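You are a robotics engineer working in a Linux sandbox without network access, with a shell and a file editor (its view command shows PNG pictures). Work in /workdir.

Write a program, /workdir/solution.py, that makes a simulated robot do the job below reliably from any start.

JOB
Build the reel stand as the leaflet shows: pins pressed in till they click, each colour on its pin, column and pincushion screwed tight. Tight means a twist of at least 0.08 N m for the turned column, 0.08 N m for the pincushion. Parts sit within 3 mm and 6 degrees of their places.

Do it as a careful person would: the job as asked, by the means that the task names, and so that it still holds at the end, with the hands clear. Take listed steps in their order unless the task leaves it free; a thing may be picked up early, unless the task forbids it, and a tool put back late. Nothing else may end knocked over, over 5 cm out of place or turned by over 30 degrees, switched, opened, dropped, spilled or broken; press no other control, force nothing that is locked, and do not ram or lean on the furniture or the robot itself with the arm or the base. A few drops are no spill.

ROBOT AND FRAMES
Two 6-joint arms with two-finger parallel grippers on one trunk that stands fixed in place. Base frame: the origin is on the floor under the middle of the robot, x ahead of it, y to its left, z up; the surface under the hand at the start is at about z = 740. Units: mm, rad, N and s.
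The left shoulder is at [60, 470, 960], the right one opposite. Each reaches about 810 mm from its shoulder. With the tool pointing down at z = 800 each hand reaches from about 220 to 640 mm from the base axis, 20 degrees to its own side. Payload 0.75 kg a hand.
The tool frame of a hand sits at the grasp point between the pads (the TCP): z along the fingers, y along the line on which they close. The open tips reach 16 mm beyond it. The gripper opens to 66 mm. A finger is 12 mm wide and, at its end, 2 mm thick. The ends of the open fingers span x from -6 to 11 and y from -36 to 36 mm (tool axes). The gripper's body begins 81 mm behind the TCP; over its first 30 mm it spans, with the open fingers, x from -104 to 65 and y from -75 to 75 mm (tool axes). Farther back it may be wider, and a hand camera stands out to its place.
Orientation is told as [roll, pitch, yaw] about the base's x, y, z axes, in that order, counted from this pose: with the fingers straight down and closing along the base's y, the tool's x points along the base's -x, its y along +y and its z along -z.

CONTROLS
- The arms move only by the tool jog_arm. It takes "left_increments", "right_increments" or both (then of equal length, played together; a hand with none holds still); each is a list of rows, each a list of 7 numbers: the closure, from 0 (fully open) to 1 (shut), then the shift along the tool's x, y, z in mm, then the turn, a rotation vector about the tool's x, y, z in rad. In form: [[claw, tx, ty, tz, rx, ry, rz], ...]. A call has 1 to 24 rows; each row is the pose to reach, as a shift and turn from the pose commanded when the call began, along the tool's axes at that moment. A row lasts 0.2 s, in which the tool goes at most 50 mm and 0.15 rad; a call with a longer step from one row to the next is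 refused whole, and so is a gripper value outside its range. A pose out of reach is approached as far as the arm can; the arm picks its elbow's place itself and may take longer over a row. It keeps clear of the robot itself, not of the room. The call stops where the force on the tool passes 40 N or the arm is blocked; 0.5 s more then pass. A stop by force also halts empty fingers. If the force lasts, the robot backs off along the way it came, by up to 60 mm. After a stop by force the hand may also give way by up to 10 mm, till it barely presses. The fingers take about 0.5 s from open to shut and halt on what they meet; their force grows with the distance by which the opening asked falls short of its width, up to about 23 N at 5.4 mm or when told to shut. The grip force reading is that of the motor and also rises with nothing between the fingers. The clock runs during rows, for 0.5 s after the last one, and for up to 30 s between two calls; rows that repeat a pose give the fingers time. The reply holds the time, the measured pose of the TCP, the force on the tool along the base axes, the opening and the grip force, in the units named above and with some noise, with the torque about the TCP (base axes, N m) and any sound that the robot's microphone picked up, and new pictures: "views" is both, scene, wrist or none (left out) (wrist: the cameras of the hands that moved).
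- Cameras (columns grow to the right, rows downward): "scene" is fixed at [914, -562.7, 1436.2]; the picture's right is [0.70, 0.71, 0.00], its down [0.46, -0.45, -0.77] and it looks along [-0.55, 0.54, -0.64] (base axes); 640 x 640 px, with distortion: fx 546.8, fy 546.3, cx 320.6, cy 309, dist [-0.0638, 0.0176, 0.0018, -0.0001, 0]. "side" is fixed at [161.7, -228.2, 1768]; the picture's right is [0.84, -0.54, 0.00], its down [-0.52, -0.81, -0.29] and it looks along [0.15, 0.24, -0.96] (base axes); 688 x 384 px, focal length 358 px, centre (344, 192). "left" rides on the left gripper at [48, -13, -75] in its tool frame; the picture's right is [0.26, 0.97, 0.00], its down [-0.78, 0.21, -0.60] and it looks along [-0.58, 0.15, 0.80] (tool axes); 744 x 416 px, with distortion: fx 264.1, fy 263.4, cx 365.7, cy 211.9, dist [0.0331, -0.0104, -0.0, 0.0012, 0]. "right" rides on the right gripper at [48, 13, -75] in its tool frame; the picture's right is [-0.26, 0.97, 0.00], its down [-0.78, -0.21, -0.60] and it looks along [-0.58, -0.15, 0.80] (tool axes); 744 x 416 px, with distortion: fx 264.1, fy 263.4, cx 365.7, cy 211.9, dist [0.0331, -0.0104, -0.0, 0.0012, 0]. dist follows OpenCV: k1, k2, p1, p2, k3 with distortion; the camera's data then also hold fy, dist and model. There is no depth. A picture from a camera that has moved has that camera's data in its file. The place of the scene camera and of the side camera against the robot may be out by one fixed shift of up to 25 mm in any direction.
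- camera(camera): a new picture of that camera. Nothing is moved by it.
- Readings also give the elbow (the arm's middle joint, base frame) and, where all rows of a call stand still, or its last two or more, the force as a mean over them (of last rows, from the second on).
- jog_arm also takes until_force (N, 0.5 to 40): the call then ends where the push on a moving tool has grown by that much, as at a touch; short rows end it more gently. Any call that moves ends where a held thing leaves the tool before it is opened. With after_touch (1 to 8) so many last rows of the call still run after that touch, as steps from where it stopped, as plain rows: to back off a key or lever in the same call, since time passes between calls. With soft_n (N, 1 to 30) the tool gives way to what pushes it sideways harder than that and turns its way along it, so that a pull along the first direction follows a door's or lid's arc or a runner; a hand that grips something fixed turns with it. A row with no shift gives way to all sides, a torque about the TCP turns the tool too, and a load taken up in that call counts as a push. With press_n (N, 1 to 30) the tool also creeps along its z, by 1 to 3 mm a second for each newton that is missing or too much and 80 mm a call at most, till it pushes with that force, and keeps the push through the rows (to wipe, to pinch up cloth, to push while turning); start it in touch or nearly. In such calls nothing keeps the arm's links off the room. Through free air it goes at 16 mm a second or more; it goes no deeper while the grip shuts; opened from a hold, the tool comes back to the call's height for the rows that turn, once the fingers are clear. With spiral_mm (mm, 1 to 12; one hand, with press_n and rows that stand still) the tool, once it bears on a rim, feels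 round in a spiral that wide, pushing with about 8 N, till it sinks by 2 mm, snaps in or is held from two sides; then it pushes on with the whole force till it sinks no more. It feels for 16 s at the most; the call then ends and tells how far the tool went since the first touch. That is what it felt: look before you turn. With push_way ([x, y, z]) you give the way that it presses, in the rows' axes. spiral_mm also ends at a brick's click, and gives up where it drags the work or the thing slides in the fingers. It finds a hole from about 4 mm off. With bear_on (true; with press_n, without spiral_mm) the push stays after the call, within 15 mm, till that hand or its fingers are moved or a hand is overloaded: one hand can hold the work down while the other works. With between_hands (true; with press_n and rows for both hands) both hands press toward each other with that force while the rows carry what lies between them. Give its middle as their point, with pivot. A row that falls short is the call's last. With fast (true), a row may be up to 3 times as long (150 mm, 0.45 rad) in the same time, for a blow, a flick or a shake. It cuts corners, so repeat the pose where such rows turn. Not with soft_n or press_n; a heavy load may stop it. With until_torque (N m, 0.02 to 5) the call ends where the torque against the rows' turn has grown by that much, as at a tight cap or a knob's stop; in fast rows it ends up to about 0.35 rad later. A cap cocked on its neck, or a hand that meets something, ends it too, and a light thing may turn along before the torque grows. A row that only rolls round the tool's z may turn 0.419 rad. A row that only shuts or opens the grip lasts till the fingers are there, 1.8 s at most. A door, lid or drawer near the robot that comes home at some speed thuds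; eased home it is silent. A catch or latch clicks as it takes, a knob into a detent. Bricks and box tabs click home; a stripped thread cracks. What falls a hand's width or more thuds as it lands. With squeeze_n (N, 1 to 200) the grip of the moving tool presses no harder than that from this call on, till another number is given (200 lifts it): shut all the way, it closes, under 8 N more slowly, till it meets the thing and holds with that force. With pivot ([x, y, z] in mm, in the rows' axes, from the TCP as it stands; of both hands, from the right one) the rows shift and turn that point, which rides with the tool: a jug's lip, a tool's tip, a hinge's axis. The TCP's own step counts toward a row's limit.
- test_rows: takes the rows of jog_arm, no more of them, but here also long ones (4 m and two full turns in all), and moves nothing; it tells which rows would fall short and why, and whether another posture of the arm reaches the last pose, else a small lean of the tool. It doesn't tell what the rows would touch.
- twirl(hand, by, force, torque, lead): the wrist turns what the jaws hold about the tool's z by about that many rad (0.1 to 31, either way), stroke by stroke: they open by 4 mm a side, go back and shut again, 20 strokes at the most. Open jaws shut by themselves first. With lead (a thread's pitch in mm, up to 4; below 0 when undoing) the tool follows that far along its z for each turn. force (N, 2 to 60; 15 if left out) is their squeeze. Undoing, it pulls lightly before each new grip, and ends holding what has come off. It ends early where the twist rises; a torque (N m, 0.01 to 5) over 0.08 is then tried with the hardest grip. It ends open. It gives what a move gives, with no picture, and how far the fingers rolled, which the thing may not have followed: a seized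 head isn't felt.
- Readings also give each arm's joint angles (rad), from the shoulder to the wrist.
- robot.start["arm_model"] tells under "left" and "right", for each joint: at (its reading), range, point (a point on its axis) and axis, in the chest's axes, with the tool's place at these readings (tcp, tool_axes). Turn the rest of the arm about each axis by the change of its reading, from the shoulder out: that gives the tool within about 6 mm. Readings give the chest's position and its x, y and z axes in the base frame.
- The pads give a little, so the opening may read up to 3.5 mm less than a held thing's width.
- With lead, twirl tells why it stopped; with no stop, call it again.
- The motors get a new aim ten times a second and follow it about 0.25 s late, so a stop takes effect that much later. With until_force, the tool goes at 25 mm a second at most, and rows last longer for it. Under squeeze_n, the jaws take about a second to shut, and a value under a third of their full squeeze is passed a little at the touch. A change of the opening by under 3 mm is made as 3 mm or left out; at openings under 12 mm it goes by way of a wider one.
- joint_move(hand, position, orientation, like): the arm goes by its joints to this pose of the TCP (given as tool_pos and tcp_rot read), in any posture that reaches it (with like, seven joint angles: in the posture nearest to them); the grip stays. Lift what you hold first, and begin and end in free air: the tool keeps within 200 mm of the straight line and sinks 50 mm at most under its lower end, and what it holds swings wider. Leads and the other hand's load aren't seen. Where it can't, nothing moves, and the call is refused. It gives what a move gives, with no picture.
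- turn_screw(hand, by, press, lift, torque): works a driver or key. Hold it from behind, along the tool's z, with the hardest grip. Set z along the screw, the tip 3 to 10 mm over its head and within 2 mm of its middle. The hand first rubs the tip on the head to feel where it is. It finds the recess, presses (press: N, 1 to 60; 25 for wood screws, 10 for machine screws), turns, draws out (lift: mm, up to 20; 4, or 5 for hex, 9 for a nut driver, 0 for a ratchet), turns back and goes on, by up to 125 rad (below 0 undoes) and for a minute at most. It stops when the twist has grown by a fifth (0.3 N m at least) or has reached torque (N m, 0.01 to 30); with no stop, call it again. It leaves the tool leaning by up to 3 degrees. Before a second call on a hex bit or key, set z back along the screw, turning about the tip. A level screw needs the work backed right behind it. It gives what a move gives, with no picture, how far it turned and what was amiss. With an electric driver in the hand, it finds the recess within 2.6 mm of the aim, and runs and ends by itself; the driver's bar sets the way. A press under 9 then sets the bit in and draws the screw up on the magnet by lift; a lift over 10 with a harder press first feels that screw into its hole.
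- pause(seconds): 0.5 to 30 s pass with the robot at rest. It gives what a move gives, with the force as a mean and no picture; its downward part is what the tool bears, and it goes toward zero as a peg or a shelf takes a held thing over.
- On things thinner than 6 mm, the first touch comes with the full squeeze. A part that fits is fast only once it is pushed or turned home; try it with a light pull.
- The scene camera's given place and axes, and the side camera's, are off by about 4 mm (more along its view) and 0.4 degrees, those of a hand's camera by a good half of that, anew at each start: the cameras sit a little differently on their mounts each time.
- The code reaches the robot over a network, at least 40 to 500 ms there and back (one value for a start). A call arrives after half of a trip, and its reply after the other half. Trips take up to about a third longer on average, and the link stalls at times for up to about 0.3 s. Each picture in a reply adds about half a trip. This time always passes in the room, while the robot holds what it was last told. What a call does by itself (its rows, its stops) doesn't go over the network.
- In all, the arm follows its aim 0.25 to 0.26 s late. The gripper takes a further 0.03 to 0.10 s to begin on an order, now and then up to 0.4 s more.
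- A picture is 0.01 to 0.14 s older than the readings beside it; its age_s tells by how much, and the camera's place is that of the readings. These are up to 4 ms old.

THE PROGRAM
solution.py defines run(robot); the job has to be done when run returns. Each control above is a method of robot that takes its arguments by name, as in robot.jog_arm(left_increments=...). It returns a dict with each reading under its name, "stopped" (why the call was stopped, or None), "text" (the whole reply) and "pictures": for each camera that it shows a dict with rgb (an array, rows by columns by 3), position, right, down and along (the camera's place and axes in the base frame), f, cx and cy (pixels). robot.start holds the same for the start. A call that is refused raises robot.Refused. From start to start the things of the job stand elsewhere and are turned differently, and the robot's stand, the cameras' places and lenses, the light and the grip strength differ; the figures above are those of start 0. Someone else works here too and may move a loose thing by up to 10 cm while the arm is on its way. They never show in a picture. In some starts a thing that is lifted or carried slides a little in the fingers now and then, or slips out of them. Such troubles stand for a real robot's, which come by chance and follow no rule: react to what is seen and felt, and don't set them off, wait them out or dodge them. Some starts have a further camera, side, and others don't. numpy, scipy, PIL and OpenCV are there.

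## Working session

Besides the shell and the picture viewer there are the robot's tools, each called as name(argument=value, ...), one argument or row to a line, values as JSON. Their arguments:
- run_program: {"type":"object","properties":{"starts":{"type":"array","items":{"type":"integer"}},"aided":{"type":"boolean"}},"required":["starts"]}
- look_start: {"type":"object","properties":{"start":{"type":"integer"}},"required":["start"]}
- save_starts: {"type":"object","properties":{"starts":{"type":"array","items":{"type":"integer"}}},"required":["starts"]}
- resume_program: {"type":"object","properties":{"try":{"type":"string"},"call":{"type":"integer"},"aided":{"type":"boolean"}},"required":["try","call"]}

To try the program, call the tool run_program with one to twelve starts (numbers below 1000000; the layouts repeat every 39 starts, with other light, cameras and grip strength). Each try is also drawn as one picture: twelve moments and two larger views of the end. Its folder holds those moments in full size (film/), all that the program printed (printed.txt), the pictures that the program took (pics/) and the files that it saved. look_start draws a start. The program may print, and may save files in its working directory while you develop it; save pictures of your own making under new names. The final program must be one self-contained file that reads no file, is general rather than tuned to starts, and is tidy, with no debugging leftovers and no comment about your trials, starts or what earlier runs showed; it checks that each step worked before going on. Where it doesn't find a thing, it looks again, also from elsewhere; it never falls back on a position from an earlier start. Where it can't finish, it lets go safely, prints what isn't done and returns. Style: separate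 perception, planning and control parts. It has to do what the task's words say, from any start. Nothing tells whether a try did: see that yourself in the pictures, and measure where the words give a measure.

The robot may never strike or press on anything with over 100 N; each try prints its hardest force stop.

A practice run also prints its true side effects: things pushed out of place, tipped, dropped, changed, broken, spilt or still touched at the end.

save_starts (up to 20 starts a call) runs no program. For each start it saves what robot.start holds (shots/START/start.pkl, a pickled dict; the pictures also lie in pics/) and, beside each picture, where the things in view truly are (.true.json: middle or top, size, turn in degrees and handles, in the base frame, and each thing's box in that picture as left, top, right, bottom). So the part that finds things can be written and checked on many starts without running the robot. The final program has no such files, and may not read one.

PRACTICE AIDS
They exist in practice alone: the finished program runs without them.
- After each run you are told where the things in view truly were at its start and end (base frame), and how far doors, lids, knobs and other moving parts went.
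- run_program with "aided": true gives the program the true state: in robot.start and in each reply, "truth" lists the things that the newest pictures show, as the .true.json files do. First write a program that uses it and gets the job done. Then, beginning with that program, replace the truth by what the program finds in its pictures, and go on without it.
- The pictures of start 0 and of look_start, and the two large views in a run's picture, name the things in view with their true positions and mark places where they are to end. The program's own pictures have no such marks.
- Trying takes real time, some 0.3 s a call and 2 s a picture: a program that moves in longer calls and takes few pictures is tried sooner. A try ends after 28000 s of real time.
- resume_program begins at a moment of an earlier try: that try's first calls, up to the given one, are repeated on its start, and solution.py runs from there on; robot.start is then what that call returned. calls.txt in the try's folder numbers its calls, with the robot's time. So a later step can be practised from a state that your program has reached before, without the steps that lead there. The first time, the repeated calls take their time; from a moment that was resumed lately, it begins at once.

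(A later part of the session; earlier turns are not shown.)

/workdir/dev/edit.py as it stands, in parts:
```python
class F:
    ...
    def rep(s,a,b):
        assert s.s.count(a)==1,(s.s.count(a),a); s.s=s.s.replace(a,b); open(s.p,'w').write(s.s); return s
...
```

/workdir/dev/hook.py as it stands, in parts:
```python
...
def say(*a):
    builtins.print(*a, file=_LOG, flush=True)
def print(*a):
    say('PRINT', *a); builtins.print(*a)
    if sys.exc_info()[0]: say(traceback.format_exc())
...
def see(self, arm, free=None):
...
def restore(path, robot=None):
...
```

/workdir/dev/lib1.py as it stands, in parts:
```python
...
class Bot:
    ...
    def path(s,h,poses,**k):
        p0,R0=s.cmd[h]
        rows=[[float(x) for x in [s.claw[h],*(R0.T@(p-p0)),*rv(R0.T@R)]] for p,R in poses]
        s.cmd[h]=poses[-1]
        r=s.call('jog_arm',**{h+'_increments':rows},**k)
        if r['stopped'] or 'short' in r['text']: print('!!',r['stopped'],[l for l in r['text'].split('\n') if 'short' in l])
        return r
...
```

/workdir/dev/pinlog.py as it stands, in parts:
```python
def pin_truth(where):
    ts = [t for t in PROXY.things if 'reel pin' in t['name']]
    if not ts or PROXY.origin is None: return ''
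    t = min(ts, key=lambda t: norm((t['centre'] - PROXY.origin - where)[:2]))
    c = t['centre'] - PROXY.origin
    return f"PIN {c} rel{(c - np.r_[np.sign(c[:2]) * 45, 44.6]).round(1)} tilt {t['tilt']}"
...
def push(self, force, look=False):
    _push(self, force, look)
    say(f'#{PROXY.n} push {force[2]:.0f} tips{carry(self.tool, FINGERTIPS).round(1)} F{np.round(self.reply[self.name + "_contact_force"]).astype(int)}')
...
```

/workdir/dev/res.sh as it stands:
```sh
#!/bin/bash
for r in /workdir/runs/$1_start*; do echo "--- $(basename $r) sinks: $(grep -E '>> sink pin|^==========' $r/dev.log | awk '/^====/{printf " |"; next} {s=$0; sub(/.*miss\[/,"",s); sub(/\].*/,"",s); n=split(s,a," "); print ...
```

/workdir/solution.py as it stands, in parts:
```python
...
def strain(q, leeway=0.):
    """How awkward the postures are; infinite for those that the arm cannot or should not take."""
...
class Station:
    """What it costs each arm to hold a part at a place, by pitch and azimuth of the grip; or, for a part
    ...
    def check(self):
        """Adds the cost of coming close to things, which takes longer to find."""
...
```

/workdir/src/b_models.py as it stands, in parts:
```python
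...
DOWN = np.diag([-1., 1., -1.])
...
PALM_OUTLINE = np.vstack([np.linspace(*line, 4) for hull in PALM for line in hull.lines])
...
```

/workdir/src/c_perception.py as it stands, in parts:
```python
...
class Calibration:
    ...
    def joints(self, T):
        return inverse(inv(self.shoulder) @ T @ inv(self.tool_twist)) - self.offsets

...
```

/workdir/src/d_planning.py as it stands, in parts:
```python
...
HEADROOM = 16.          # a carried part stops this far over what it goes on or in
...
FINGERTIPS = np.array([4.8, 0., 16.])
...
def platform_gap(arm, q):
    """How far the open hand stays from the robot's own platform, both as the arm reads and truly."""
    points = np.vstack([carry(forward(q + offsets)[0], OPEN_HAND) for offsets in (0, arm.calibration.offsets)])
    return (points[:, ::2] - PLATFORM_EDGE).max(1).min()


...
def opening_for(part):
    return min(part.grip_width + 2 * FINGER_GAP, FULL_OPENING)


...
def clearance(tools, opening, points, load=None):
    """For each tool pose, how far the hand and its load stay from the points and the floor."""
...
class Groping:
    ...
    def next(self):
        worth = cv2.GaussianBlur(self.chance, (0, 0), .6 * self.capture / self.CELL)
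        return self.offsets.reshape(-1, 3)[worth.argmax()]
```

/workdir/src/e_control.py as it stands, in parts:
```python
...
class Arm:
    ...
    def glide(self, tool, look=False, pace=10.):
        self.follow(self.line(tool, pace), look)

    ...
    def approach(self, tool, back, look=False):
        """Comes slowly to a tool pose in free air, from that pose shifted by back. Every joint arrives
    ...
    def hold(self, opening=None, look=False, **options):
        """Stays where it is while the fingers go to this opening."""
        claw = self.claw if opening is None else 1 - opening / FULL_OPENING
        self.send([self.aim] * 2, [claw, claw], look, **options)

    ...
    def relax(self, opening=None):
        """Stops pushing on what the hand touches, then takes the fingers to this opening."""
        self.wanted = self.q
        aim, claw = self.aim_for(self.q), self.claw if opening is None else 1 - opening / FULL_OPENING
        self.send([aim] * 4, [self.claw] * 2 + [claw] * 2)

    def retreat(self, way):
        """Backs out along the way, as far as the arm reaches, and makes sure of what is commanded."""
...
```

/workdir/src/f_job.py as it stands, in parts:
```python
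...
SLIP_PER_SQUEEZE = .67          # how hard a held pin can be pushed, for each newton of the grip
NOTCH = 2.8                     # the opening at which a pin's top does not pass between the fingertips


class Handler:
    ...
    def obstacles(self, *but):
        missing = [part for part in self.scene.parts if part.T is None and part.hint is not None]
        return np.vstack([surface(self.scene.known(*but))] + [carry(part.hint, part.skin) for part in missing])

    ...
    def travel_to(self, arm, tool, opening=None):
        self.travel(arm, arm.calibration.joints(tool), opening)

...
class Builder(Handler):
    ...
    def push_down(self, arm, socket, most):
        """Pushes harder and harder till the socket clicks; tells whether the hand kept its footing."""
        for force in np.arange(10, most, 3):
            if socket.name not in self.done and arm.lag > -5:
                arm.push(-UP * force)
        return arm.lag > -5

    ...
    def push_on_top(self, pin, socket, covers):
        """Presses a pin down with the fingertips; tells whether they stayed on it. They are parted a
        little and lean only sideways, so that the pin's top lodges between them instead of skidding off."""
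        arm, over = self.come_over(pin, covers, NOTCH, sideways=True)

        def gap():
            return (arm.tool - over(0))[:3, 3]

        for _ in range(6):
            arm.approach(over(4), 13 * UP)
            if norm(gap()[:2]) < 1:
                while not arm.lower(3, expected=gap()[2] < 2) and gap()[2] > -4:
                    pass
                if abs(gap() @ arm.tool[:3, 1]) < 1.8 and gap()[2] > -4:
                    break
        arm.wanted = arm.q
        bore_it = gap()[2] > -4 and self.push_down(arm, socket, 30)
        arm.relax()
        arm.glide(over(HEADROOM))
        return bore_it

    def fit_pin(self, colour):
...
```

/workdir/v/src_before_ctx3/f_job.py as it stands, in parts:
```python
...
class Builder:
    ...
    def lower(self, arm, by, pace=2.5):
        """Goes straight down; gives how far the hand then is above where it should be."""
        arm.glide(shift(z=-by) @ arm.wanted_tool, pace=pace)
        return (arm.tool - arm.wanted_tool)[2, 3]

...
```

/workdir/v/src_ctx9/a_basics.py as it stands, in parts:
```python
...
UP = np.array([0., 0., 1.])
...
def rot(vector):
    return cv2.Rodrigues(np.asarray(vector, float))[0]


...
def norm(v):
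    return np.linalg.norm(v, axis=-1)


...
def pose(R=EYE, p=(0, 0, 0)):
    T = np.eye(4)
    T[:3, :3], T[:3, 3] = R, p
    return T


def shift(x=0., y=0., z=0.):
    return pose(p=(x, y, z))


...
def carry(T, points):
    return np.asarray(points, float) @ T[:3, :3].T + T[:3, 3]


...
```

```bash
cd /workdir && cat src/b_models.py | sed -n 150,335p
```

```text
        super().__init__(name, solids)
        self.radius, self.height = solids[0].profile.max(0)
        self.grip_height, self.grip_width, self.two_way, self.keyed = grip_height, grip_width, two_way, keyed
        self.slim, self.can_lie = self.radius < 5, self.height > 2 * self.radius
        self.shiny, self.hint = (solids[0].colours < 0).any(), None

    @property
    def middle(self):
        return carry(self.T, UP * self.height / 2)

    def flipped(self, T):
        return T @ pose(np.diag([-1., 1., -1.]), UP * self.height)


TABLE_TOP = 740.                        # in the robot's base frame
MAT_X, MAT_Y, MAT_THICKNESS = (-204.5, 114.7), (-379.8, 379.8), 6.
BASE_TOP, BOSS_TOP, STUD_TOP, HOLDER_TOP = 15., 24.7, 27.8, 12.
SHOULDER_OF_COLUMN, TIER_TOP, PEG_CIRCLE, HUB_TOP = 76.1, 4.7, 36.8, 37.6
BRASS_PEG_TOP, WOODEN_PEG_TOP = 25.3, 17.1
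PIN_SEAT, COLUMN_SEAT, TIER_SEAT = 16.1, 16.2, 92.3      # heights of their undersides once they are home
THREAD_PITCH, THREAD_LENGTH = 1., 4.
HOLDERS = [(50, 150 + 55 * k) for k in range(4)]
EASEL_HALF_WIDTH = 212

# The leaflet's plan, as signs of x and y from the middle of the stand.
LARGE_REELS = dict(red=(-1, 1), yellow=(-1, -1), green=(1, 1), blue=(1, -1))
SMALL_REELS = dict(pink=(-1, 1), purple=(-1, -1), orange=(1, -1))
THIMBLE_CORNER = (1, 1)


def socket_at(corner):
    return np.array(corner) * 45.


def peg_at(corner):
    return np.array(corner) * PEG_CIRCLE / np.sqrt(2)


def floor_at(points, border=0.):
    """Height of the stand's base, the mat or the table under the points."""
    x, y = points[..., 0], points[..., 1]
    on_mat = (x > MAT_X[0] - border) & (x < MAT_X[1] + border) & (np.abs(y) < MAT_Y[1] + border)
    on_base = np.maximum(np.abs(x), np.abs(y)) < 70 + border
    return np.where(on_base, BASE_TOP, np.where(on_mat, 0., -MAT_THICKNESS))


def make_board():
    solids = [box(MAT_X, MAT_Y, (-MAT_THICKNESS, 0), 'mat'),
              box((-250, 520), (-900, 900), (-40, -MAT_THICKNESS), 'table', vague=True)]
    for a, b in LARGE_REELS.values():
        solids += [box((a * 71.1, a * 77.7), (b * 56.8, b * 77.7), (0, 5.8), 'beech'),
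                   box((a * 56.8, a * 71.1), (b * 71.1, b * 77.7), (0, 5.8), 'beech')]
    holder = [(9.9, 0, 'beech'), (9.9, HOLDER_TOP, 'beech'), (3.4, HOLDER_TOP, 'dark'), (3.4, .1, 'dark'), (0, .1)]
    return Body('board', solids + [Lathe(holder, at) for at in HOLDERS], pose())


def make_base():
    slab = [(a * r, b * r, z) for a, b in LARGE_REELS.values()
            for r, z in ((69.9, 0), (69.9, BASE_TOP - 1), (69.1, BASE_TOP))]
    stud = [(2.7, BASE_TOP, 'brass'), (2.7, STUD_TOP - .8, 'brass'), (1.9, STUD_TOP, 'brass'), (0, STUD_TOP)]
    boss = [(12.4, BASE_TOP, 'walnut'), (12.4, BOSS_TOP - .4, 'walnut'), (12, BOSS_TOP, 'walnut'),
            (3.33, BOSS_TOP, 'dark'), (3.33, 16, 'dark'), (0, 16)]
    plate = box((-64, -52), (-22.3, 22.3), (BASE_TOP - 1, BASE_TOP + .05), 'brass')
    bosses = [Lathe(boss, socket_at(corner)) for corner in LARGE_REELS.values()]
    return Body('base', [Hull(slab, 'oak'), plate, Lathe(stud)] + bosses, pose())


def make_easel():
    section = (0, -MAT_THICKNESS), (152, 258), (190, -MAT_THICKNESS)
    corners = [(x, y, z) for y in (-EASEL_HALF_WIDTH, EASEL_HALF_WIDTH) for x, z in section]
    return Body('easel', [Hull(corners, 'paper', vague=True)])


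def make_pin(name):
    profile = [(0, 0), (2.3, 0), (3, .7), (3, 53.9), (1.5, 57), (0, 57)]
    return Part(name, [Lathe([(*point, 'polished') for point in profile])], 25, 6)


def make_reel(colour):
    r, h, thread, label_out, label_in, bore, grip = ((16.8, 41.9, 15.7, 14.9, 4.9, 3.4, 31) if colour in LARGE_REELS
                                                     else (11.3, 27.9, 10.2, 9.5, 4.4, 3, 19))
    profile = [(bore, 0, 'beech'), (label_in, 0, colour), (label_out, 0, 'beech'), (r, 0, 'beech'),
               (r, 3.3, 'beech'), (thread, 3.3, colour), (thread, h - 3.3, 'beech'), (r, h - 3.3, 'beech'),
               (r, h, 'beech'), (label_out, h, colour), (label_in, h, 'beech'), (bore, h, 'dark'), (bore, 0)]
    return Part(colour + ' reel', [Lathe(profile)], grip, 2 * r, two_way=True)


def make_column():
    wood = [(0, 0), (13.9, 0), (13.9, 3), (10.8, 9.5), (10.7, 14.4), (8.5, 19.7), (12.25, 30.2), (12.25, 58), (8.9, 66),
            (12.8, 71.2), (12.8, SHOULDER_OF_COLUMN)]
    rod = [(2.85, SHOULDER_OF_COLUMN, 'brass'), (2.85, 122, 'brass'), (1.85, 123, 'brass'), (0, 123)]
    return Part('column', [Lathe([(*point, 'walnut') for point in wood] + rod)], 52, 24.5)


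def make_tier():
    disc = [(0, 0, 'oak'), (51.9, 0, 'oak'), (51.9, TIER_TOP, 'oak'), (10.9, TIER_TOP, 'oak'),
            (10.9, HUB_TOP, 'oak'), (3.45, HUB_TOP, 'dark'), (3.45, 1, 'dark'), (0, 1)]
    brass = [(2.3, TIER_TOP, 'brass'), (2.3, BRASS_PEG_TOP - 1, 'brass'), (1.3, BRASS_PEG_TOP, 'brass'),
             (0, BRASS_PEG_TOP)]
    wooden = [(5.8, TIER_TOP, 'beech'), (5.8, WOODEN_PEG_TOP - .7, 'beech'), (5.1, WOODEN_PEG_TOP, 'beech'),
              (0, WOODEN_PEG_TOP)]
    pegs = [Lathe(brass, peg_at(corner)) for corner in SMALL_REELS.values()] + [Lathe(wooden, peg_at(THIMBLE_CORNER))]
    return Part('upper tier', [Lathe(disc)] + pegs, 26, 22.2, keyed=True)


def make_thimble():
    profile = [(0, 3, 'shade'), (7.3, 3, 'shade'), (7.3, 0, 'mirror'), (9, 0, 'mirror'), (9, 2.1, 'mirror'),
               (8.2, 2.4, 'mirror'), (6.4, 20.2, 'mirror'), (3.6, 21.5, 'mirror'), (0, 22)]
    return Part('thimble', [Lathe(profile)], 14, 15)


def make_cushion():
    profile = [(0, 0, 'walnut'), (10.5, 0, 'walnut'), (10.5, 12, 'walnut'), (23.7, 12, 'walnut'),
               (23.7, 22.4, 'walnut'), (20.9, 22.4, 'velvet'), (22.1, 27, 'velvet'), (20.3, 30.9, 'velvet'),
               (18, 34.9, 'velvet'), (12.5, 37.4, 'velvet'), (0, 40)]
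    return Part('pincushion', [Lathe(profile)], 19.5, 47.4)


# The hand, in the tool frame. A finger's y counts from half the opening.
FULL_OPENING = 66.
PAD = np.array([4., 0., 10.])
DOWN = np.diag([-1., 1., -1.])
FINGER_TIP = [(-1.3, 0, 15.8), (10.5, 0, 16.2), (-1.3, 2.3, 15.5), (8.7, 2.4, 15.5),
              (-24.3, 6.4, -48.4), (-24.3, 27, -46), (21, 27, -46), (22, 6.4, -48)]
FINGER_KNUCKLE = [(16.3 + 11 * np.cos(a), y, -49.5 + 11 * np.sin(a))
                  for a in np.arange(12) * np.pi / 6 for y in (7, 27)]
FINGER_ROOT = list(itertools.product((-26, 18.3), (7, 28), (-81, -47.5)))
FINGER_LINES = np.array([[(9.48, 4.22, 11.29), (15.26, 16.59, -17.33)],
                         [(-2.66, .37, 11.95), (-23.19, 6.04, -45.2)],
                         [(7.33, .1, 16.22), (.95, -.04, 15.95)]])
FINGER = Hull(FINGER_TIP), Hull(FINGER_ROOT + list(itertools.product((28,), (7, 28), (-58, -40))))
PALM = (box((-104, 65), (-75, 75), (-111, -81)), box((30, 65), (-35, 35), (-81, -68)),
        Hull(list(itertools.product((-110, 70), (-75, 75), (-111,))) +
             list(itertools.product((-40, 40), (-45, 45), (-235,)))))
PALM_OUTLINE = np.vstack([np.linspace(*line, 4) for hull in PALM for line in hull.lines])
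OPEN_HAND = np.vstack([PALM_OUTLINE] + [(np.linspace(*line, 8) + (0, FULL_OPENING / 2, 0)) * (1, side, 1)
                                        for hull in FINGER for line in hull.lines for side in (1, -1)])


def make_fingers(opening, tool):
    return Body('fingers', [Hull(np.add(corners, (0, opening / 2, 0)) * (1, side, 1), 'finger', vague=True)
                            for corners in (FINGER_TIP, FINGER_KNUCKLE, FINGER_ROOT) for side in (1, -1)], tool)


def camera_mount(side):
    """The hand camera's nominal pose in the tool frame; side is 1 on the right and -1 on the left."""
    axes = [[-.2561 * side, -.7758, -.5767], [.9667, -.2055 * side, -.1528 * side], [0, -.5966, .8026]]
    return pose(Rotation.from_matrix(axes).as_matrix(), (47.72, 12.63 * side, -75.15))


# The arm, from its shoulder: waist, shoulder, elbow, forearm roll, wrist pitch and wrist roll.
UPPER_ARM, FOREARM, HAND_LENGTH = np.array([59.55, 0, 300]), 300., 199.7
ELBOW_STRAIGHT = np.arctan2(UPPER_ARM[0], UPPER_ARM[2])
FLANGE_TO_TOOL = np.array([[0, 0, 1.], [0, 1, 0], [-1, 0, 0]])
PLATFORM_EDGE = (127., -127.)           # x and z of the front edge of what the arms stand on


def forward(q):
    """The tool's pose from the shoulder, and the joints' axes and points on them."""
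    waist = rot((0, 0, q[0]))
    elbow = waist @ rot((0, q[1], 0)) @ UPPER_ARM
    forearm = waist @ rot((0, q[1] + q[2] - np.pi / 2, 0))
    wrist = elbow + FOREARM * forearm[:, 0]
    hand = forearm @ rot((q[3], 0, 0)) @ rot((0, q[4], 0))
    axes = np.array([UP, waist[:, 1], waist[:, 1], forearm[:, 0], hand[:, 1], hand[:, 0]])
    points = np.array([np.zeros(3), np.zeros(3), elbow, wrist, wrist, wrist])
    return pose(hand @ rot((q[5], 0, 0)) @ FLANGE_TO_TOOL, wrist + HAND_LENGTH * hand[:, 0]), axes, points


def inverse(T):
    """The joints that put the tool at T (one pose or a stack); not numbers where it is out of reach."""
    wrist = T[..., :3, 3] - HAND_LENGTH * T[..., :3, 2]
    upper = norm(UPPER_ARM)
    with np.errstate(invalid='ignore'):
        bend = np.arccos((norm(wrist) ** 2 - upper ** 2 - FOREARM ** 2) / (2 * upper * FOREARM))
    waist = np.arctan2(wrist[..., 1], wrist[..., 0])
    lean = (np.arctan2(norm(wrist[..., :2]), wrist[..., 2]) -
            np.arctan2(FOREARM * np.sin(bend), upper + FOREARM * np.cos(bend)))
    c, s, cw, sw = np.sin(lean + bend), -np.cos(lean + bend), np.cos(waist), np.sin(waist)
    forearm = np.stack([np.stack([cw * c, sw * c, -s], -1), np.stack([-sw, cw, 0 * cw], -1),
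                        np.stack([cw * s, sw * s, c], -1)], -2)
    M = forearm @ T[..., :3, :3] @ FLANGE_TO_TOOL.T
    return np.stack([waist, lean - ELBOW_STRAIGHT, bend + ELBOW_STRAIGHT, np.arctan2(M[..., 1, 0], -M[..., 2, 0]),
                     np.arccos(np.clip(M[..., 0, 0], -1, 1)), np.arctan2(M[..., 0, 1], M[..., 0, 2])], -1)
```

```bash
cd /workdir && python - <<'P'
exec(open('dev/edit.py').read())
f=F('f_job.py')
f.rep("""NOTCH = 2.8                     # the opening at which a pin's top does not pass between the fingertips
""","""NOTCH = 3.2                     # the opening at which only a pin's tapered top enters between the fingertips
""")
f.rep("""        arm.wanted = arm.q
        bore_it = gap()[2] > -4 and self.push_down(arm, socket, 30)
        arm.relax()
        arm.glide(over(HEADROOM))
        return bore_it
""","""        arm.wanted, bore_it = arm.q, gap()[2] > -4
        if bore_it:
            arm.push(-UP * 6)
            arm.hold(0., squeeze_n=16.)
            bore_it = self.push_down(arm, socket, 30)
        arm.relax(opening_for(pin))
        arm.glide(over(HEADROOM))
        return bore_it
""")
P
cat dev/edit.py
cat > dev/y5.py <<'P'

def experiment(robot):
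    b = restore('/workdir/runs/026_start284/state/0141.pkl'); sc = b.scene
    arm = b.arms[1]; arm.wanted = arm.q; arm.retreat(20 * UP); arm.troubled = []
    socket = b.sockets['green']
    pin = next(p for p, pl in b.places.items() if pl is socket)
    az = np.radians(45); u = np.array([np.cos(az), np.sin(az), 0]); v = np.cross(UP, u); axes = np.c_[u, v, UP]
    def top(): return carry(socket.T, UP * 58.1)
    def gap(point=FINGERTIPS): return (axes.T @ (carry(arm.tool, point) - top())).round(1)
    def tilt(): return pin_truth(top())[-27:]
    def straighten(R):
        def at(h): return pose(R, top() + UP * h) @ shift(*-FINGERTIPS)
        arm.glide(at(12)); arm.hold(20., look=True); sc.see(arm)
        for _ in range(2): arm.approach(at(-14), 10 * UP)
        arm.hold(0., squeeze_n=200.); arm.wanted = arm.q
        if socket.name in b.done:
            for f in (4, 6, 8, 10):
                if socket.name in b.done: arm.push(UP * f)
        arm.push(-UP * 5)
        arm.relax(20.); arm.glide(at(12), look=True); sc.see(arm)
        return tilt()
    for lean, roll, first, lock, offsets in ((25, 90, 6, 16., (0, 1.3, -1.3)), (25, 90, 8, 200., (0, 1.3, -1.3)), (17, 90, 6, 16., (0, 1.3, -1.3))):
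        R = rot(UP * az) @ rot((0, -np.radians(lean), 0)) @ rot(UP * np.radians(roll)) @ DOWN
        def over(h, d=0): return pose(R, top() + UP * h + d * u) @ shift(*-FINGERTIPS)
        try: b.travel_to(arm, over(18), 20.); sc.see(arm)
        except Trouble as t: say('RESULT', t); continue
        for d in offsets:
            t0 = straighten(R); arm.hold(3.2)
            for _ in range(5):
                arm.approach(over(3, d), 10 * UP)
                if norm(gap()[:2] - (d, 0)) < .7: break
            g = [gap(), arm.opening]
            while True:
                borne = arm.lower(3, expected=gap()[2] < 1.5); g += [gap(), arm.opening]
                if borne or gap()[2] < -5: break
            arm.wanted = arm.q; p = []
            arm.push(-UP * first); p.append(f'\n     {first} {gap()} o{arm.opening}')
            arm.hold(0., squeeze_n=lock); p.append(f'\n     shut {gap()} o{arm.opening} g{arm.squeeze}')
            for f in range(10, 26, 3):
                if socket.name in b.done or gap()[2] < -5: break
                arm.push(-UP * f); p.append(f'\n     {f} {gap()} o{arm.opening}')
            say('RESULT', lean, first, lock, d, socket.name in b.done, t0, 'down', *g, *p)
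            arm.relax(20.); arm.glide(over(12))
P
./build.sh dev/hook.py dev/pinlog.py dev/y5.py
```

```text
class F:
    def __init__(s,n): s.p='/workdir/src/'+n if '/' not in n else n; s.s=open(s.p).read()
    def rep(s,a,b):
        assert s.s.count(a)==1,(s.s.count(a),a); s.s=s.s.replace(a,b); open(s.p,'w').write(s.s); return s
    def between(s,a,b,new):
        i=s.s.index(a); j=s.s.index(b,i+1) if b else len(s.s); s.s=s.s[:i]+new+s.s[j:]; open(s.p,'w').write(s.s); return s
2550 solution.py
```

resume_program(
  try="026_start284",
  call=141,
  aided=true,
)

```text
start 284: the program ran to its end; ended at 709 s after 196 calls; force stops 0; side effects: none; picture: runs/033_start284/film.png
truly, at the start (base frame, mm): large reel middle [425.0, 127.0, 767.0], turned -146.0 degrees; large reel middle [485.0, 107.0, 767.0], turned 6.0 degrees; large reel middle [300.0, 150.0, 767.0], turned 165.0 degrees; large reel middle [446.0, 190.0, 767.0], turned 20.0 degrees; small reel middle [405.0, -334.0, 760.0], turned -115.0 degrees; small reel middle [525.0, -303.0, 760.0], turned 113.0 degrees; small reel middle [298.0, -202.0, 760.0], turned -107.0 degrees; upper tier middle [489.0, -409.0, 765.0], turned 95.0 degrees; silver thimble middle [429.0, -275.0, 757.0], turned 17.0 degrees; reel pin middle [543.0, 225.0, 774.0], turned -90.0 degrees; reel pin middle [543.0, 170.0, 774.0], turned -90.0 degrees; reel pin middle [543.0, 115.0, 774.0], turned -90.0 degrees; reel pin middle [543.0, 60.0, 774.0], turned -90.0 degrees; turned column middle [548.0, -230.0, 807.0], turned -90.0 degrees; pincushion middle [361.0, -106.0, 766.0], turned -3.0 degrees; stand parts board middle [448.0, -90.0, 749.0], turned -90.0 degrees
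truly, at the end (base frame, mm): large reel middle [425.0, 127.0, 767.0], turned -146.0 degrees; large reel middle [485.0, 107.0, 767.0], turned 6.0 degrees; large reel middle [300.0, 150.0, 767.0], turned 165.0 degrees; large reel middle [446.0, 190.0, 767.0], turned 20.0 degrees; small reel middle [405.0, -334.0, 760.0], turned -115.0 degrees; small reel middle [525.0, -303.0, 760.0], turned 113.0 degrees; small reel middle [298.0, -202.0, 760.0], turned -107.0 degrees; upper tier middle [489.0, -409.0, 765.0], turned 95.0 degrees; silver thimble middle [429.0, -275.0, 757.0], turned 17.0 degrees; reel pin middle [543.0, 225.0, 774.0], turned -90.0 degrees; reel pin middle [543.0, 170.0, 774.0], turned -90.0 degrees; reel pin middle [539.0, -134.0, 791.0], turned -137.0 degrees; reel pin middle [539.0, -44.0, 791.0], turned -45.0 degrees; turned column middle [548.0, -230.0, 807.0], turned -90.0 degrees; pincushion middle [361.0, -106.0, 766.0], turned -3.0 degrees; stand foot middle [494.0, -89.0, 760.0], turned -90.0 degrees
```

```bash
cd /workdir && grep -A9 RESULT runs/033_start284/dev.log | grep 'RESULT\|^     [0-9s]' | sed -E 's/ +/ /g; s/\[ /[/g; s/ \]/]/g' | cut -c1-200
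```

```text
RESULT 25 6 16.0 0 True 6.] rel[1. 0. 1.4] tilt 0 down [0.3 -0.4 2.5] 2.8 [1. -0.9 1.1] 2.8 [0.9 -1.2 -0.8] 3.0 [2.2 -1. -0.7] 3.0 
 6 [2.3 -1. -1.1] o3.2 
 shut [1.5 -0.8 -0.8] o0.0 g23.8
RESULT 25 6 16.0 1.3 True 5.] rel[1. 0. 0.4] tilt 0 down [1.1 -0.5 2.] 2.3 [2.9 -1.7 1.1] 2.3 [3.6 -1.6 0.1] 2.3 [4.3 -1.5 -0.1] 2.3 
 6 [3.9 -1.6 -0.2] o2.1 
 shut [1.4 -0.9 -3.] o0.0 g24.9 
 10 [0.8 -1.3 -3.9] o0.0
RESULT 25 6 16.0 -1.3 True 5.] rel[0. 0. 0.4] tilt 0 down [0.4 1. 5.4] 3.0 [-0.4 0.9 1.1] 3.0 [-0.7 0.8 -2.1] 3.0 [1. 0.7 -2.1] 3.5 
 6 [1. 0.7 -2.2] o3.5 
 shut [0.3 0.6 -0.8] o0.0 g21.9
RESULT 25 8 200.0 0 True rel[0. -1. 0.4] tilt 0 down [-0. -0.4 4.2] 2.3 [0.6 -1.1 2.] 2.3 [1.2 -1.1 0.2] 2.3 [1.6 -1.1 -0.] 2.3 
 8 [1. -1.1 -0.2] o1.8 
 shut [0.5 -1. -0.6] o0.0 g24.7
RESULT 25 8 200.0 1.3 True 5.] rel[1. 1. 0.4] tilt 0 down [2.3 0.4 4.9] 2.8 [2.2 0. 1.7] 2.8 [2.5 0. 0.3] 2.5 [3.5 -0. 0.] 2.5 
 8 [2.7 -0. -0.1] o2.1 
 shut [2.7 -0. -0.8] o0.0 g24.9
RESULT 25 8 200.0 -1.3 True 5.] rel[1. 1. 0.4] tilt 0 down [-0.7 0.2 3.7] 2.8 [-1.7 0.3 -1.] 2.8 [-1.2 0.2 -1.8] 3.0 
 8 [-1.9 0.1 -2.1] o3.5 
 shut [-7.6 0.8 -9.6] o0.0 g24.9
RESULT 17 6 16.0 0 True rel[1. 1. -0.6] tilt 0 down [-0.3 0.5 4.] 3.7 [-1. 0.4 -1.4] 3.7 [0.2 0.4 -1.5] 3.9 
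 6 [-1.3 0.3 -1.5] o3.9 
 shut [0.1 0.3 -0.7] o0.0 g19.3
RESULT 17 6 16.0 1.3 True rel[2. 1. -0.6] tilt 0 down [-0.8 -0.8 -0.4] 3.7 [0.2 -1.7 -1.7] 3.7 [3. -1.3 -1.3] 3.7 
 6 [3.6 -1.6 -2.2] o3.9 
 shut [2.6 -1.7 -0.8] o0.0 g18.7
RESULT 17 6 16.0 -1.3 True rel[2. 1. -0.6] tilt 0 down [-1.1 0.6 2.9] 3.7 [-1.5 0.5 0.4] 3.7 [-0.5 0.3 -1.4] 3.7 [1.3 0.4 -1.9] 3.9 
 6 [1.4 0.4 -1.8] o3.9 
 shut [0.4 0.3 -0.7] o0.0 g19.0
```

```bash
cd /workdir && dev/res.sh 032 | grep 'on_top\|---'; grep -n 'pop\|snap\|push [0-9]' runs/033_start284/dev.log | head -30; grep -A6 'RESULT notch' runs/03[01]_start284/dev.log runs/02[6-9]_start284*/dev.log 2>/dev/null | grep 'RESULT\|   [0-9][0-9] ' | sed -E 's/ +/ /g; s/\[ /[/g; s/ \]/]/g' | cut -c1-220 | head -40
```

```text
--- 032_start221 sinks:  | 9.0 9.8 0.4 0.9 | 10.2 1.2 0.8 | 1.4 0.9 | 1.2
on_top blu r lean 15 gap[-0.4 0.5 -0.5] grip 2 -> gap[-0.4 -1.6 0.6] open 4.7 n 3 held True click True
on_top gre r lean 25 gap[0.3 0.4 -0.1] grip 3 -> gap[0.5 -2.5 0.4] open 4.7 n 3 held True click True
on_top yel r lean 1 gap[-2.3 -1.3 -0.6] grip 0 -> gap[-0.8 -0.8 0.6] open 3.6 n 3 held True click True
on_top red r lean 10 gap[0.1 1.3 -1.2] grip 0 -> gap[0.1 -0.8 0.1] open 1.8 n 3 held True click True
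--- 032_start259 sinks:  | 1.0 1.1 | 1.1 0.8 | 10.2 10.3 1.6 1.0 | 10.8 1.4 1.1 | -1.0 |
on_top blu r lean 14 gap[0.2 1.1 -0.] grip 11 -> gap[-0.3 -6.4 5.8] open 5.4 n 2 held False click False
on_top blu r lean 15 gap[-0.3 -0.7 -0.2] grip 2 -> gap[-0.2 1.2 0.4] open 4.2 n 3 held True click True
on_top gre r lean 24 gap[0.5 -0.5 0.3] grip 3 -> gap[0.1 2.3 1.] open 5.0 n 3 held True click True
on_top yel r lean 0 gap[-0.1 -0.7 0.1] grip 0 -> gap[-0.1 -0.7 0.1] open 1.9 n 0 held True click True
--- 032_start302 sinks:  | 9.9 1.2 0.7 | 0.9 | 9.6 8.6 2.3 | 9.8 10.6 1.1
--- 032_start304 sinks:  | 9.2 9.5 1.5 0.9 | 9.5 1.2 0.9 | 9.3 1.4 9.5 1.8 | 10.1 9.1 1.1
on_top blu r lean 15 gap[0.4 1.6 0.1] grip 2 -> gap[0.2 -0.2 1.6] open 4.2 n 2 held True click True
on_top gre r lean 24 gap[-0.2 0.8 0.1] grip 4 -> gap[-1.2 -2.6 0.7] open 5.2 n 3 held True click True
on_top yel r lean 0 gap[0.1 -0.3 -1.1] grip 0 -> gap[1.4 -0.6 0.3] open 2.1 n 3 held True click True
on_top red r lean 9 gap[-0.4 1.6 -0.2] grip 1 -> gap[-0.7 -1.5 0.9] open 4.2 n 3 held True click True
23:#159 jog_arm !!! None snap
34:#167 push 4 tips[45.5 46.  62.6] F[-1  0 -2]
35:#168 push 6 tips[45.5 45.9 62.7] F[-5 -4 -4]
36:#169 push 8 tips[46.2 46.8 63.5] F[ 1  1 -4]
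37:#170 push 10 tips[46.2 46.6 63.8] F[-4 -4 -5]
52:#181 jog_arm !!! None pop
53:#182 jog_arm !!! None snap
66:#189 jog_arm !!! None pop
68:#191 jog_arm !!! None snap
82:#201 jog_arm !!! None pop
86:#203 jog_arm !!! None snap
100:#212 push 4 tips[44.4 45.  61.2] F[-1 -2 -2]
101:#213 push 6 tips[44.7 45.2 61.5] F[ 2  2 -4]
102:#214 push 8 tips[45.1 45.2 61.8] F[-1 -2 -5]
103:#215 push 10 tips[45.4 45.6 63.2] F[-1 -1 -5]
131:#237 push 4 tips[44.7 44.8 61.2] F[-2 -2 -3]
132:#238 push 6 tips[44.9 45.2 62.4] F[-4 -4 -4]
133:#239 push 8 tips[46.2 46.4 64.5] F[ 2  2 -3]
134:#240 push 10 tips[46.4 46.5 65.2] F[ 2  1 -4]
162:#262 push 4 tips[47.2 45.8 61.1] F[-6 -5 -3]
163:#263 push 6 tips[47.4 45.7 61.6] F[-5 -5 -2]
164:#264 push 8 tips[47.5 46.  62. ] F[-6 -4 -3]
165:#265 push 10 tips[47.7 46.  62.7] F[-8 -6 -4]
184:#279 jog_arm !!! None pop
193:#284 jog_arm !!! None snap
196:#286 jog_arm !!! None pop
208:#295 jog_arm !!! None snap
219:#303 push 4 tips[45.5 45.3 58.9] F[ 0  0 -3]
220:#304 jog_arm !!! None pop
221:#304 push 6 tips[43.4 43.6 58.6] F[ 1  1 -2]
runs/031_start284/dev.log:RESULT notch 0 True 6.] rel[1. 0. 1.4] tilt 0 down [-0.8 -0.1 3.4] [-0.9 -0.4 -0.7] [0.8 -0.7 -0.6] 
runs/031_start284/dev.log- 10 [0.5 -0.8 -1.4] o3.5 6.] rel[1. 0. 1.4] tilt 2 
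runs/031_start284/dev.log- 13 [0.2 -0.6 -1.6] o3.7 5.] rel[1. 0. 0.4] tilt 2 
runs/031_start284/dev.log- 16 [-1.9 -0.5 -2.5] o3.7 5.] rel[0. 0. 0.4] tilt 0
runs/031_start284/dev.log:RESULT notch 1.5 True 5.] rel[0. 0. 0.4] tilt 0 down [2. 0.5 3.3] [1.9 0.1 0.4] [2. 0.1 -1.8] [2.8 0.2 -2.] 
runs/031_start284/dev.log- 10 [2.9 -0.2 -2.5] o3.9 5.] rel[2. 1. 0.4] tilt 4 
runs/031_start284/dev.log- 13 [1.6 0. -2.6] o3.9 5.] rel[1. 0. 0.4] tilt 3 
runs/031_start284/dev.log- 16 [0.1 0. -2.5] o4.1 5.] rel[1. 0. 0.4] tilt 1
runs/031_start284/dev.log:RESULT notch -1.5 True 5.] rel[0. 0. 0.4] tilt 0 down [0.3 0.6 5.7] [-1.3 1.4 -0.6] [-0.3 0.9 -0.6]
runs/031_start284/dev.log:RESULT notch 3 True 5.] rel[1. 0. 0.4] tilt 0 down [2.9 -0.3 3.6] [2.9 -1.1 0.5] [3.6 -1. 0.4]
runs/031_start284/dev.log:RESULT notch -3 True 5.] rel[1. 0. 0.4] tilt 0 down [-3.1 -0. 2.6] [-4.3 -0.3 -2.5] [-3.8 -0.2 -4.3] [-4. -0.3 -4.5]
```

```bash
cd /workdir && sed -n '18,100p;176,225p' runs/033_start284/dev.log | sed -E 's/ +/ /g; s/\[ /[/g; s/ \]/]/g' | cut -c1-160
```

```text
#156 t394 new r err[1.4 -0.2 2.2] F[0 0 2] open3.0
>> lower False tips[46.7 44.5 73.4] lag 2.2 0.0s
#157 t396 new r err[2.1 0.7 5.2] F[2 0 3] open3.0
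>> lower True tips[47.4 45.5 73.4] lag 5.3 0.0s
#158 push -6 tips[47.6 45.6 73.] F[4 3 4]
#159 jog_arm !!! None snap
RESULT 25 6 16.0 0 True 6.] rel[1. 0. 1.4] tilt 0 down [0.3 -0.4 2.5] 2.8 [1. -0.9 1.1] 2.8 [0.9 -1.2 -0.8] 3.0 [2.2 -1. -0.7] 3.0 
 6 [2.3 -1. -1.1] o3.2 
 shut [1.5 -0.8 -0.8] o0.0 g23.8
>> relax pad[45.6 44.8 81.4] open 20.0 0.0s
#161 t402 experiment r err[-0.3 -1.9 -0.9] F[1 0 -3] open20.0
#162 t404 straighten r err[0.2 -0.8 -0.4] F[2 2 0] open20.0
#163 see r q0.80 n299 tool[0.3 0.1 0.1] base[-0.2 -0.1]
 PIN [45. 45. 45.] rel[0. 0. 0.4] tilt 0
#164 t408 approach r err[0.3 -1.4 -0.7] F[0 2 1] open20.0
#165 t410 approach r err[-1.7 -0.1 -0.6] F[-2 -2 0] open20.0
#167 push 4 tips[45.5 46. 62.6] F[-1 0 -2]
#168 push 6 tips[45.5 45.9 62.7] F[-5 -4 -4]
#169 push 8 tips[46.2 46.8 63.5] F[1 1 -4]
#170 push 10 tips[46.2 46.6 63.8] F[-4 -4 -5]
#171 push -5 tips[45.8 46.4 64.] F[0 1 7]
>> relax pad[43.2 45.1 69.3] open 20.2 0.0s
#173 t422 straighten r err[-0.3 0.4 0.9] F[1 0 -1] open20.2
#173 see r q0.80 n304 tool[-0.3 0. -0.4] base[0.3 0.2]
 PIN [46. 45. 45.] rel[1. 0. 0.4] tilt 0
#175 t426 approach r err[-0.6 1.1 0.1] F[-1 0 2] open2.3
#176 t428 approach r err[0.2 -0.5 -0.9] F[-2 -2 1] open2.3
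#177 t430 new r err[2.2 -0.1 1.1] F[0 0 1] open2.3
>> lower False tips[48.8 45.8 75.3] lag 1.1 0.0s
#178 t432 new r err[2.6 0.4 3.] F[1 0 3] open2.3
>> lower False tips[49.2 46.4 74.2] lag 3.0 0.0s
#179 t433 new r err[3. 0.9 5.8] F[2 0 6] open2.3
>> lower True tips[49.7 46.9 74.] lag 5.9 0.0s
#180 push -6 tips[49.5 46.6 73.9] F[3 3 6]
#181 jog_arm !!! None pop
#182 jog_arm !!! None snap
#182 push -10 tips[47. 44.6 70.3] F[-3 -2 6]
RESULT 25 6 16.0 1.3 True 5.] rel[1. 0. 0.4] tilt 0 down [1.1 -0.5 2.] 2.3 [2.9 -1.7 1.1] 2.3 [3.6 -1.6 0.1] 2.3 [4.3 -1.5 -0.1] 2.3 
 6 [3.9 -1.6 -0.2] o2.1 
 shut [1.4 -0.9 -3.] o0.0 g24.9 
 10 [0.8 -1.3 -3.9] o0.0
>> relax pad[47.9 47.1 82.] open 19.1 0.0s
#184 t441 experiment r err[0.4 -0.4 0.3] F[1 1 -3] open20.0
#185 t442 straighten r err[0.3 0.1 1.2] F[0 -1 -1] open20.0
#186 see r q0.81 n300 tool[0.2 0.3 0.1] base[-1. -0.6]
 PIN [44. 44. 45.] rel[-1. -1. 0.4] tilt 0
#187 t446 approach r err[0.6 0.2 2.7] F[0 -1 2] open20.0
#188 t448 approach r err[-0.9 -0.8 -4.3] F[-5 -4 0] open20.0
#189 jog_arm !!! None pop
#190 push -5 tips[42.7 42.4 56.5] F[0 1 6]
#191 jog_arm !!! None snap
>> relax pad[41.7 42.4 65.8] open 19.6 0.0s
#192 t455 straighten r err[0.7 0.5 4.8] F[4 2 -2] open19.6
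#192 see r q0.81 n307 tool[-0.1 -0.1 0.1] base[-0.9 -0.5]
 PIN [45. 45. 45.] rel[0. 0. 0.4] tilt 0
#194 t458 approach r err[0.9 -0.4 2.9] F[0 1 2] open3.0
#195 t461 approach r err[0.2 0.7 1.5] F[0 -1 2] open3.0
#196 t463 approach r err[-0.7 0.2 -3.3] F[-4 -3 2] open3.0
#197 t465 approach r err[0.6 0.9 2.8] F[0 1 2] open3.0
#198 t467 approach r err[0.4 1.8 2.3] F[0 0 1] open3.0
#199 t469 new r err[0. 1.2 1.1] F[1 2 1] open3.0
>> lower False tips[43.4 44.7 75.3] lag 1.1 0.0s
#200 t471 new r err[-0.2 1. 0.8] F[1 0 2] open3.0
>> lower False tips[43.3 44.4 72.] lag 0.9 0.0s
#201 jog_arm !!! None pop
#201 t472 new r err[1. 2. 3.7] F[2 3 6] open3.5
>> lower True tips[44.6 45.5 72.] lag 3.8 0.0s
#202 push -6 tips[44.6 45.5 71.9] F[3 2 6]
#203 jog_arm !!! None snap
RESULT 25 6 16.0 -1.3 True 5.] rel[0. 0. 0.4] tilt 0 down [0.4 1. 5.4] 3.0 [-0.4 0.9 1.1] 3.0 [-0.7 0.8 -2.1] 3.0 [1. 0.7 -2.1] 3.5 
 6 [1. 0.7 -2.2] o3.5 
 shut [0.3 0.6 -0.8] o0.0 g21.9
>> relax pad[42.3 43.7 80.8] open 20.0 0.0s
#205 t478 experiment r err[-0.4 -0.9 0.7] F[0 0 -2] open20.0
#206 t480 travel r err[-1.7 -1.1 -2.2] F[0 0 -3] open20.0
#206 see r q0.79 n310 tool[-0.1 0. -0.1] base[-1. -0.5]
 PIN [45. 44. 45.] rel[0. -1. 0.4] tilt 0
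#207 t482 straighten r err[-0.2 -0.1 1.6] F[0 -1 1] open20.0
#208 see r q0.79 n304 tool[0.3 -0. 0.1] base[-1. -0.5]
 PIN [45. 44. 45.] rel[0. -1. 0.4] tilt 0
#209 t486 approach r err[-0.6 -0.4 -0.6] F[-1 -1 1] open20.0
#210 t488 approach r err[-1.1 -0.2 -1.5] F[1 0 2] open20.0
#212 push 4 tips[44.4 45. 61.2] F[-1 -2 -2]
#275 t602 new r err[-0.5 -0. -1.] F[0 1 1] open2.8
>> lower False tips[44.3 44.6 73.2] lag -1.0 0.0s
#276 t604 new r err[-0.2 0.2 1.1] F[1 0 4] open3.0
>> lower True tips[44.6 44.9 72.3] lag 1.1 0.0s
#277 push -8 tips[44.3 44.3 72.] F[5 4 8]
RESULT 25 8 200.0 -1.3 True 5.] rel[1. 1. 0.4] tilt 0 down [-0.7 0.2 3.7] 2.8 [-1.7 0.3 -1.] 2.8 [-1.2 0.2 -1.8] 3.0 
 8 [-1.9 0.1 -2.1] o3.5 
 shut [-7.6 0.8 -9.6] o0.0 g24.9
#279 jog_arm !!! None pop
>> relax pad[36.6 38.8 68.4] open 19.8 0.0s
#280 t610 experiment r err[-2. -1.7 -2.2] F[0 1 -3] open20.0
#281 t612 travel r err[-1.5 -1.8 -1.5] F[-7 -6 0] open20.0
#281 see r q0.70 n339 tool[-0.4 -0.1 0.1] base[0.5 0.7]
 PIN [48. 48. 45.] rel[3. 3. 0.4] tilt 6
#282 t614 straighten r err[0.3 -0.2 1.8] F[0 0 2] open20.0
#283 see r q0.69 n320 tool[-0.3 -0.1 -0.1] base[0.5 0.7]
 PIN [48. 48. 45.] rel[3. 3. 0.4] tilt 6
#284 jog_arm !!! None snap
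#284 t617 approach r err[1.3 -1.8 0.1] F[0 0 1] open20.0
#285 t620 approach r err[-1.1 -0.3 -1.6] F[-3 -2 1] open20.0
#286 jog_arm !!! None pop
#287 push -5 tips[42.6 43. 57.2] F[1 1 7]
>> relax pad[40.1 42.2 59.5] open 19.8 0.0s
#289 t626 straighten r err[-1. -0. -2.4] F[-1 1 -2] open19.8
#289 see r q0.74 n323 tool[0.1 -0. 0.3] base[0.5 0.7]
 PIN [46. 46. 44.] rel[1. 1. -0.6] tilt 0
#291 t630 approach r err[-0.6 0.1 1.] F[1 1 0] open3.7
#292 t632 new r err[-1. -0.4 -1.4] F[-7 -5 2] open3.7
>> lower False tips[44.6 45.3 72.8] lag -1.4 0.0s
#293 t633 new r err[-0.2 0.4 1.5] F[-4 -3 4] open3.9
>> lower True tips[45.5 46.1 72.7] lag 1.5 0.0s
#294 push -6 tips[44.5 45. 72.6] F[-3 -4 4]
#295 jog_arm !!! None snap
RESULT 17 6 16.0 0 True rel[1. 1. -0.6] tilt 0 down [-0.3 0.5 4.] 3.7 [-1. 0.4 -1.4] 3.7 [0.2 0.4 -1.5] 3.9 
 6 [-1.3 0.3 -1.5] o3.9 
 shut [0.1 0.3 -0.7] o0.0 g19.3
>> relax pad[43.4 45. 80.1] open 20.0 0.0s
#297 t639 experiment r err[0.3 0.6 0.5] F[1 1 -2] open20.0
#298 t641 straighten r err[-0.3 0.2 -3.2] F[6 5 -1] open20.0
#299 see r q0.73 n316 tool[0. 0.1 -0.1] base[0.5 0.6]
 PIN [46. 46. 45.] rel[1. 1. 0.4] tilt 0
#300 t645 approach r err[-0.5 0.4 -0.3] F[1 2 1] open20.0
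#301 t647 approach r err[-0.6 0.4 -0.5] F[0 1 2] open20.0
#303 push 4 tips[45.5 45.3 58.9] F[0 0 -3]
#304 jog_arm !!! None pop
#304 push 6 tips[43.4 43.6 58.6] F[1 1 -2]
#305 push -5 tips[43. 43.2 58.4] F[-8 -6 6]
>> relax pad[40.4 41.3 64.3] open 19.8 0.0s
#307 t656 straighten r err[-0.4 -1.1 -0.9] F[0 -1 -2] open19.8
#307 see r q0.75 n325 tool[-0.1 0.1 -0.1] base[0.4 0.5]
```

```bash
cd /workdir && python - <<'P'
exec(open('dev/edit.py').read())
f=F('f_job.py')
f.rep("""NOTCH = 3.2                     # the opening at which only a pin's tapered top enters between the fingertips
""","""NOTCH = 2.5                     # the opening at which a pin's top does not pass between the fingertips
""")
f.rep("""        arm.wanted, bore_it = arm.q, gap()[2] > -4
        if bore_it:
            arm.push(-UP * 6)
            arm.hold(0., squeeze_n=16.)
            bore_it = self.push_down(arm, socket, 30)
""","""        arm.wanted = arm.q
        bore_it = gap()[2] > -4 and self.push_down(arm, socket, 30)
""")
P
./build.sh dev/hook.py >/dev/null; cat dev/replay.py; cat > /tmp/t1.py <<'P'
import sys,os; sys.path.insert(0,'/workdir'); os.chdir('/tmp')
exec(open('/workdir/solution.py').read())
say=builtins.print
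b=restore('/workdir/runs/032_start259/state/0334.pkl')
arm=b.busy; print(arm.name, arm.in_hand.round(2))
place=b.sockets['red']
st=Station(arm.load, place, [arm], b.obstacles(arm.load), .3, arm.in_hand)
print(st.cost, np.degrees(np.arccos(-st.tools[0,:,2,2])).round())
print(st.tools[0,0,2,:3])
print(strain(st.joints,.3)[0,:,0])
st.check(); print(st.cost)
P
python /tmp/t1.py
```

```text
exec(open('/workdir/dev/common.py').read())
class Mock(Arm):
    def __init__(s): pass
CALLS={}
def calls_of(run):
    if run not in CALLS: CALLS[run]={c[0]:c[3] for c in stream(f'/workdir/runs/{run}/calls.pkl')}
    return CALLS[run]
PICS={}
def load_see(run,n,tag=''):
    calls=calls_of(run); run=f'/workdir/runs/{run}'
    d=pickle.load(open(f'{run}/see/{n:04d}{tag}.pkl','rb')); sc=Scene()
    by={x.name:x for x in [sc.base,sc.easel]+sc.parts}
    for k,(T,cov) in d['poses'].items(): by[k].T,by[k].cov=T,cov
    sc.holders={by[k]:by[h[0] if isinstance(h,tuple) else h] for k,h in d.get('fitted',{}).items()}; sc.by=by
    a=Mock(); a.calibration=Calibration.__new__(Calibration); a.calibration.__dict__=d['cal']
    a.q,a.opening,a.name,a.in_hand,a.load=d['q'],d['opening'],d['name'],d['in_hand'],by.get(d['load'])
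    a.claw=d.get('claw',1 if a.load else .5)
    if n in calls: a.q=readq(calls[n],a.name); a.truth=calls[n].get('truth')
    if run not in PICS: PICS[run]=[(f,json.load(open(f))['position']) for f in sorted(glob.glob(f'{run}/pics/*.json')) if not f.endswith('true.json')]
    fs=[f for f,p in PICS[run] if f.endswith(a.name+'.json') and np.allclose(p,d['shot']['position'],atol=.06)]
    f=fs[0].replace('.json','.png')
    a.reply=dict(pictures={a.name:dict(d['shot'],rgb=cv2.imread(f)[...,::-1].copy())})
    return sc,a,{by[k]:c for k,c in d['free'].items()}
def sees(run): return sorted({int(os.path.basename(f)[:4]) for f in glob.glob(f'/workdir/runs/{run}/see/*.pkl')})
def overlay(picture,bodies,z=2,box=None,gain=1.3,dots=True,**k):
    im=cv2.resize(np.clip(picture.rgb*gain,0,255).astype(np.uint8)[...,::-1],None,fx=z,fy=z,interpolation=cv2.INTER_CUBIC)
    if dots:
        for u,v in Edges(picture,bodies,**k).uv: cv2.circle(im,(int((z*u+(z-1)/2)*16),int((z*v+(z-1)/2)*16)),14,(0,255,0),-1,cv2.LINE_AA,4)
    return im if box is None else im[max(box[1],0)*z:box[3]*z,max(box[0],0)*z:box[2]*z]
def rendered(picture,bodies,z,box,gain=1.3):
    uv=picture.grid(1/z,box[:2],box[2:]); return np.clip(picture.render(bodies,uv)[2][...,::-1]*gain,0,255).astype(np.uint8)
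PRINT right [[-0.43  0.   -0.9  23.31]
 [ 0.    1.    0.    0.  ]
 [ 0.9  -0.   -0.43 26.18]
 [ 0.    0.    0.    1.  ]]
right [[-0.43  0.   -0.9  23.31]
 [ 0.    1.    0.    0.  ]
 [ 0.9  -0.   -0.43 26.18]
 [ 0.    0.    0.    1.  ]]
PRINT [[[2.81  inf  inf  inf  inf  inf 2.47 1.94  inf  inf  inf  inf  inf  inf  inf  inf  inf  inf  inf  inf  inf  inf  inf 2.1 ]]] [65. 65. 65. 65. 65. 65. 65. 65. 65. 65. 65. 65. 65. 65. 65. 65. 65. 65. 65. 65. 65. 65. 65. 65.]
[[[2.81  inf  inf  inf  inf  inf 2.47 1.94  inf  inf  inf  inf  inf  inf  inf  inf  inf  inf  inf  inf  inf  inf  inf 2.1 ]]] [65. 65. 65. 65. 65. 65. 65. 65. 65. 65. 65. 65. 65. 65. 65. 65. 65. 65. 65. 65. 65. 65. 65. 65.]
PRINT [-0.9   0.   -0.43]
[-0.9   0.   -0.43]
PRINT [[1.28  inf  inf  inf  inf  inf 0.94 0.41  inf  inf  inf  inf  inf  inf  inf  inf  inf  inf  inf  inf  inf  inf  inf 0.57]
 [1.18  inf  inf  inf  inf 2.48 0.86 0.38  inf  inf  inf  inf  inf  inf  inf  inf  inf  inf  inf  inf  inf  inf  inf 0.52]
 [1.18  inf  inf  inf  inf 2.26 0.86 0.39  inf  inf  inf  inf  inf  inf  inf  inf  inf  inf  inf  inf  inf  inf  inf 0.54]]
[[1.28  inf  inf  inf  inf  inf 0.94 0.41  inf  inf  inf  inf  inf  inf  inf  inf  inf  inf  inf  inf  inf  inf  inf 0.57]
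 [1.18  inf  inf  inf  inf 2.48 0.86 0.38  inf  inf  inf  inf  inf  inf  inf  inf  inf  inf  inf  inf  inf  inf  inf 0.52]
 [1.18  inf  inf  inf  inf 2.26 0.86 0.39  inf  inf  inf  inf  inf  inf  inf  inf  inf  inf  inf  inf  inf  inf  inf 0.54]]
PRINT [[[inf inf inf inf inf inf inf inf inf inf inf inf inf inf inf inf inf inf inf inf inf inf inf inf]]]
[[[inf inf inf inf inf inf inf inf inf inf inf inf inf inf inf inf inf inf inf inf inf inf inf inf]]]
```

```bash
cd /workdir && cat >> /tmp/t1.py <<'P'
pts=b.obstacles(arm.load)
for k in (0,6,7,23):
    T=st.tools[0,k]
    say(k,[clearance([T@shift(z=-bk)],20,pts).round(1) for bk in (0,30)],platform_gap(arm,st.joints[0,0,0,k]), carry(T,PALM_OUTLINE)[:,2].min())
P
python /tmp/t1.py | tail -4
```

```text
0 [array([-0.2]), array([4.8])] 56.65042488188266 18.67326620132382
6 [array([-6.3]), array([9.6])] 220.57245319106534 18.632074524818233
7 [array([-18.]), array([-19.])] 236.12425735139954 18.633465903522023
23 [array([-9.7]), array([2.7])] 57.66450998978351 18.68560449919011
```

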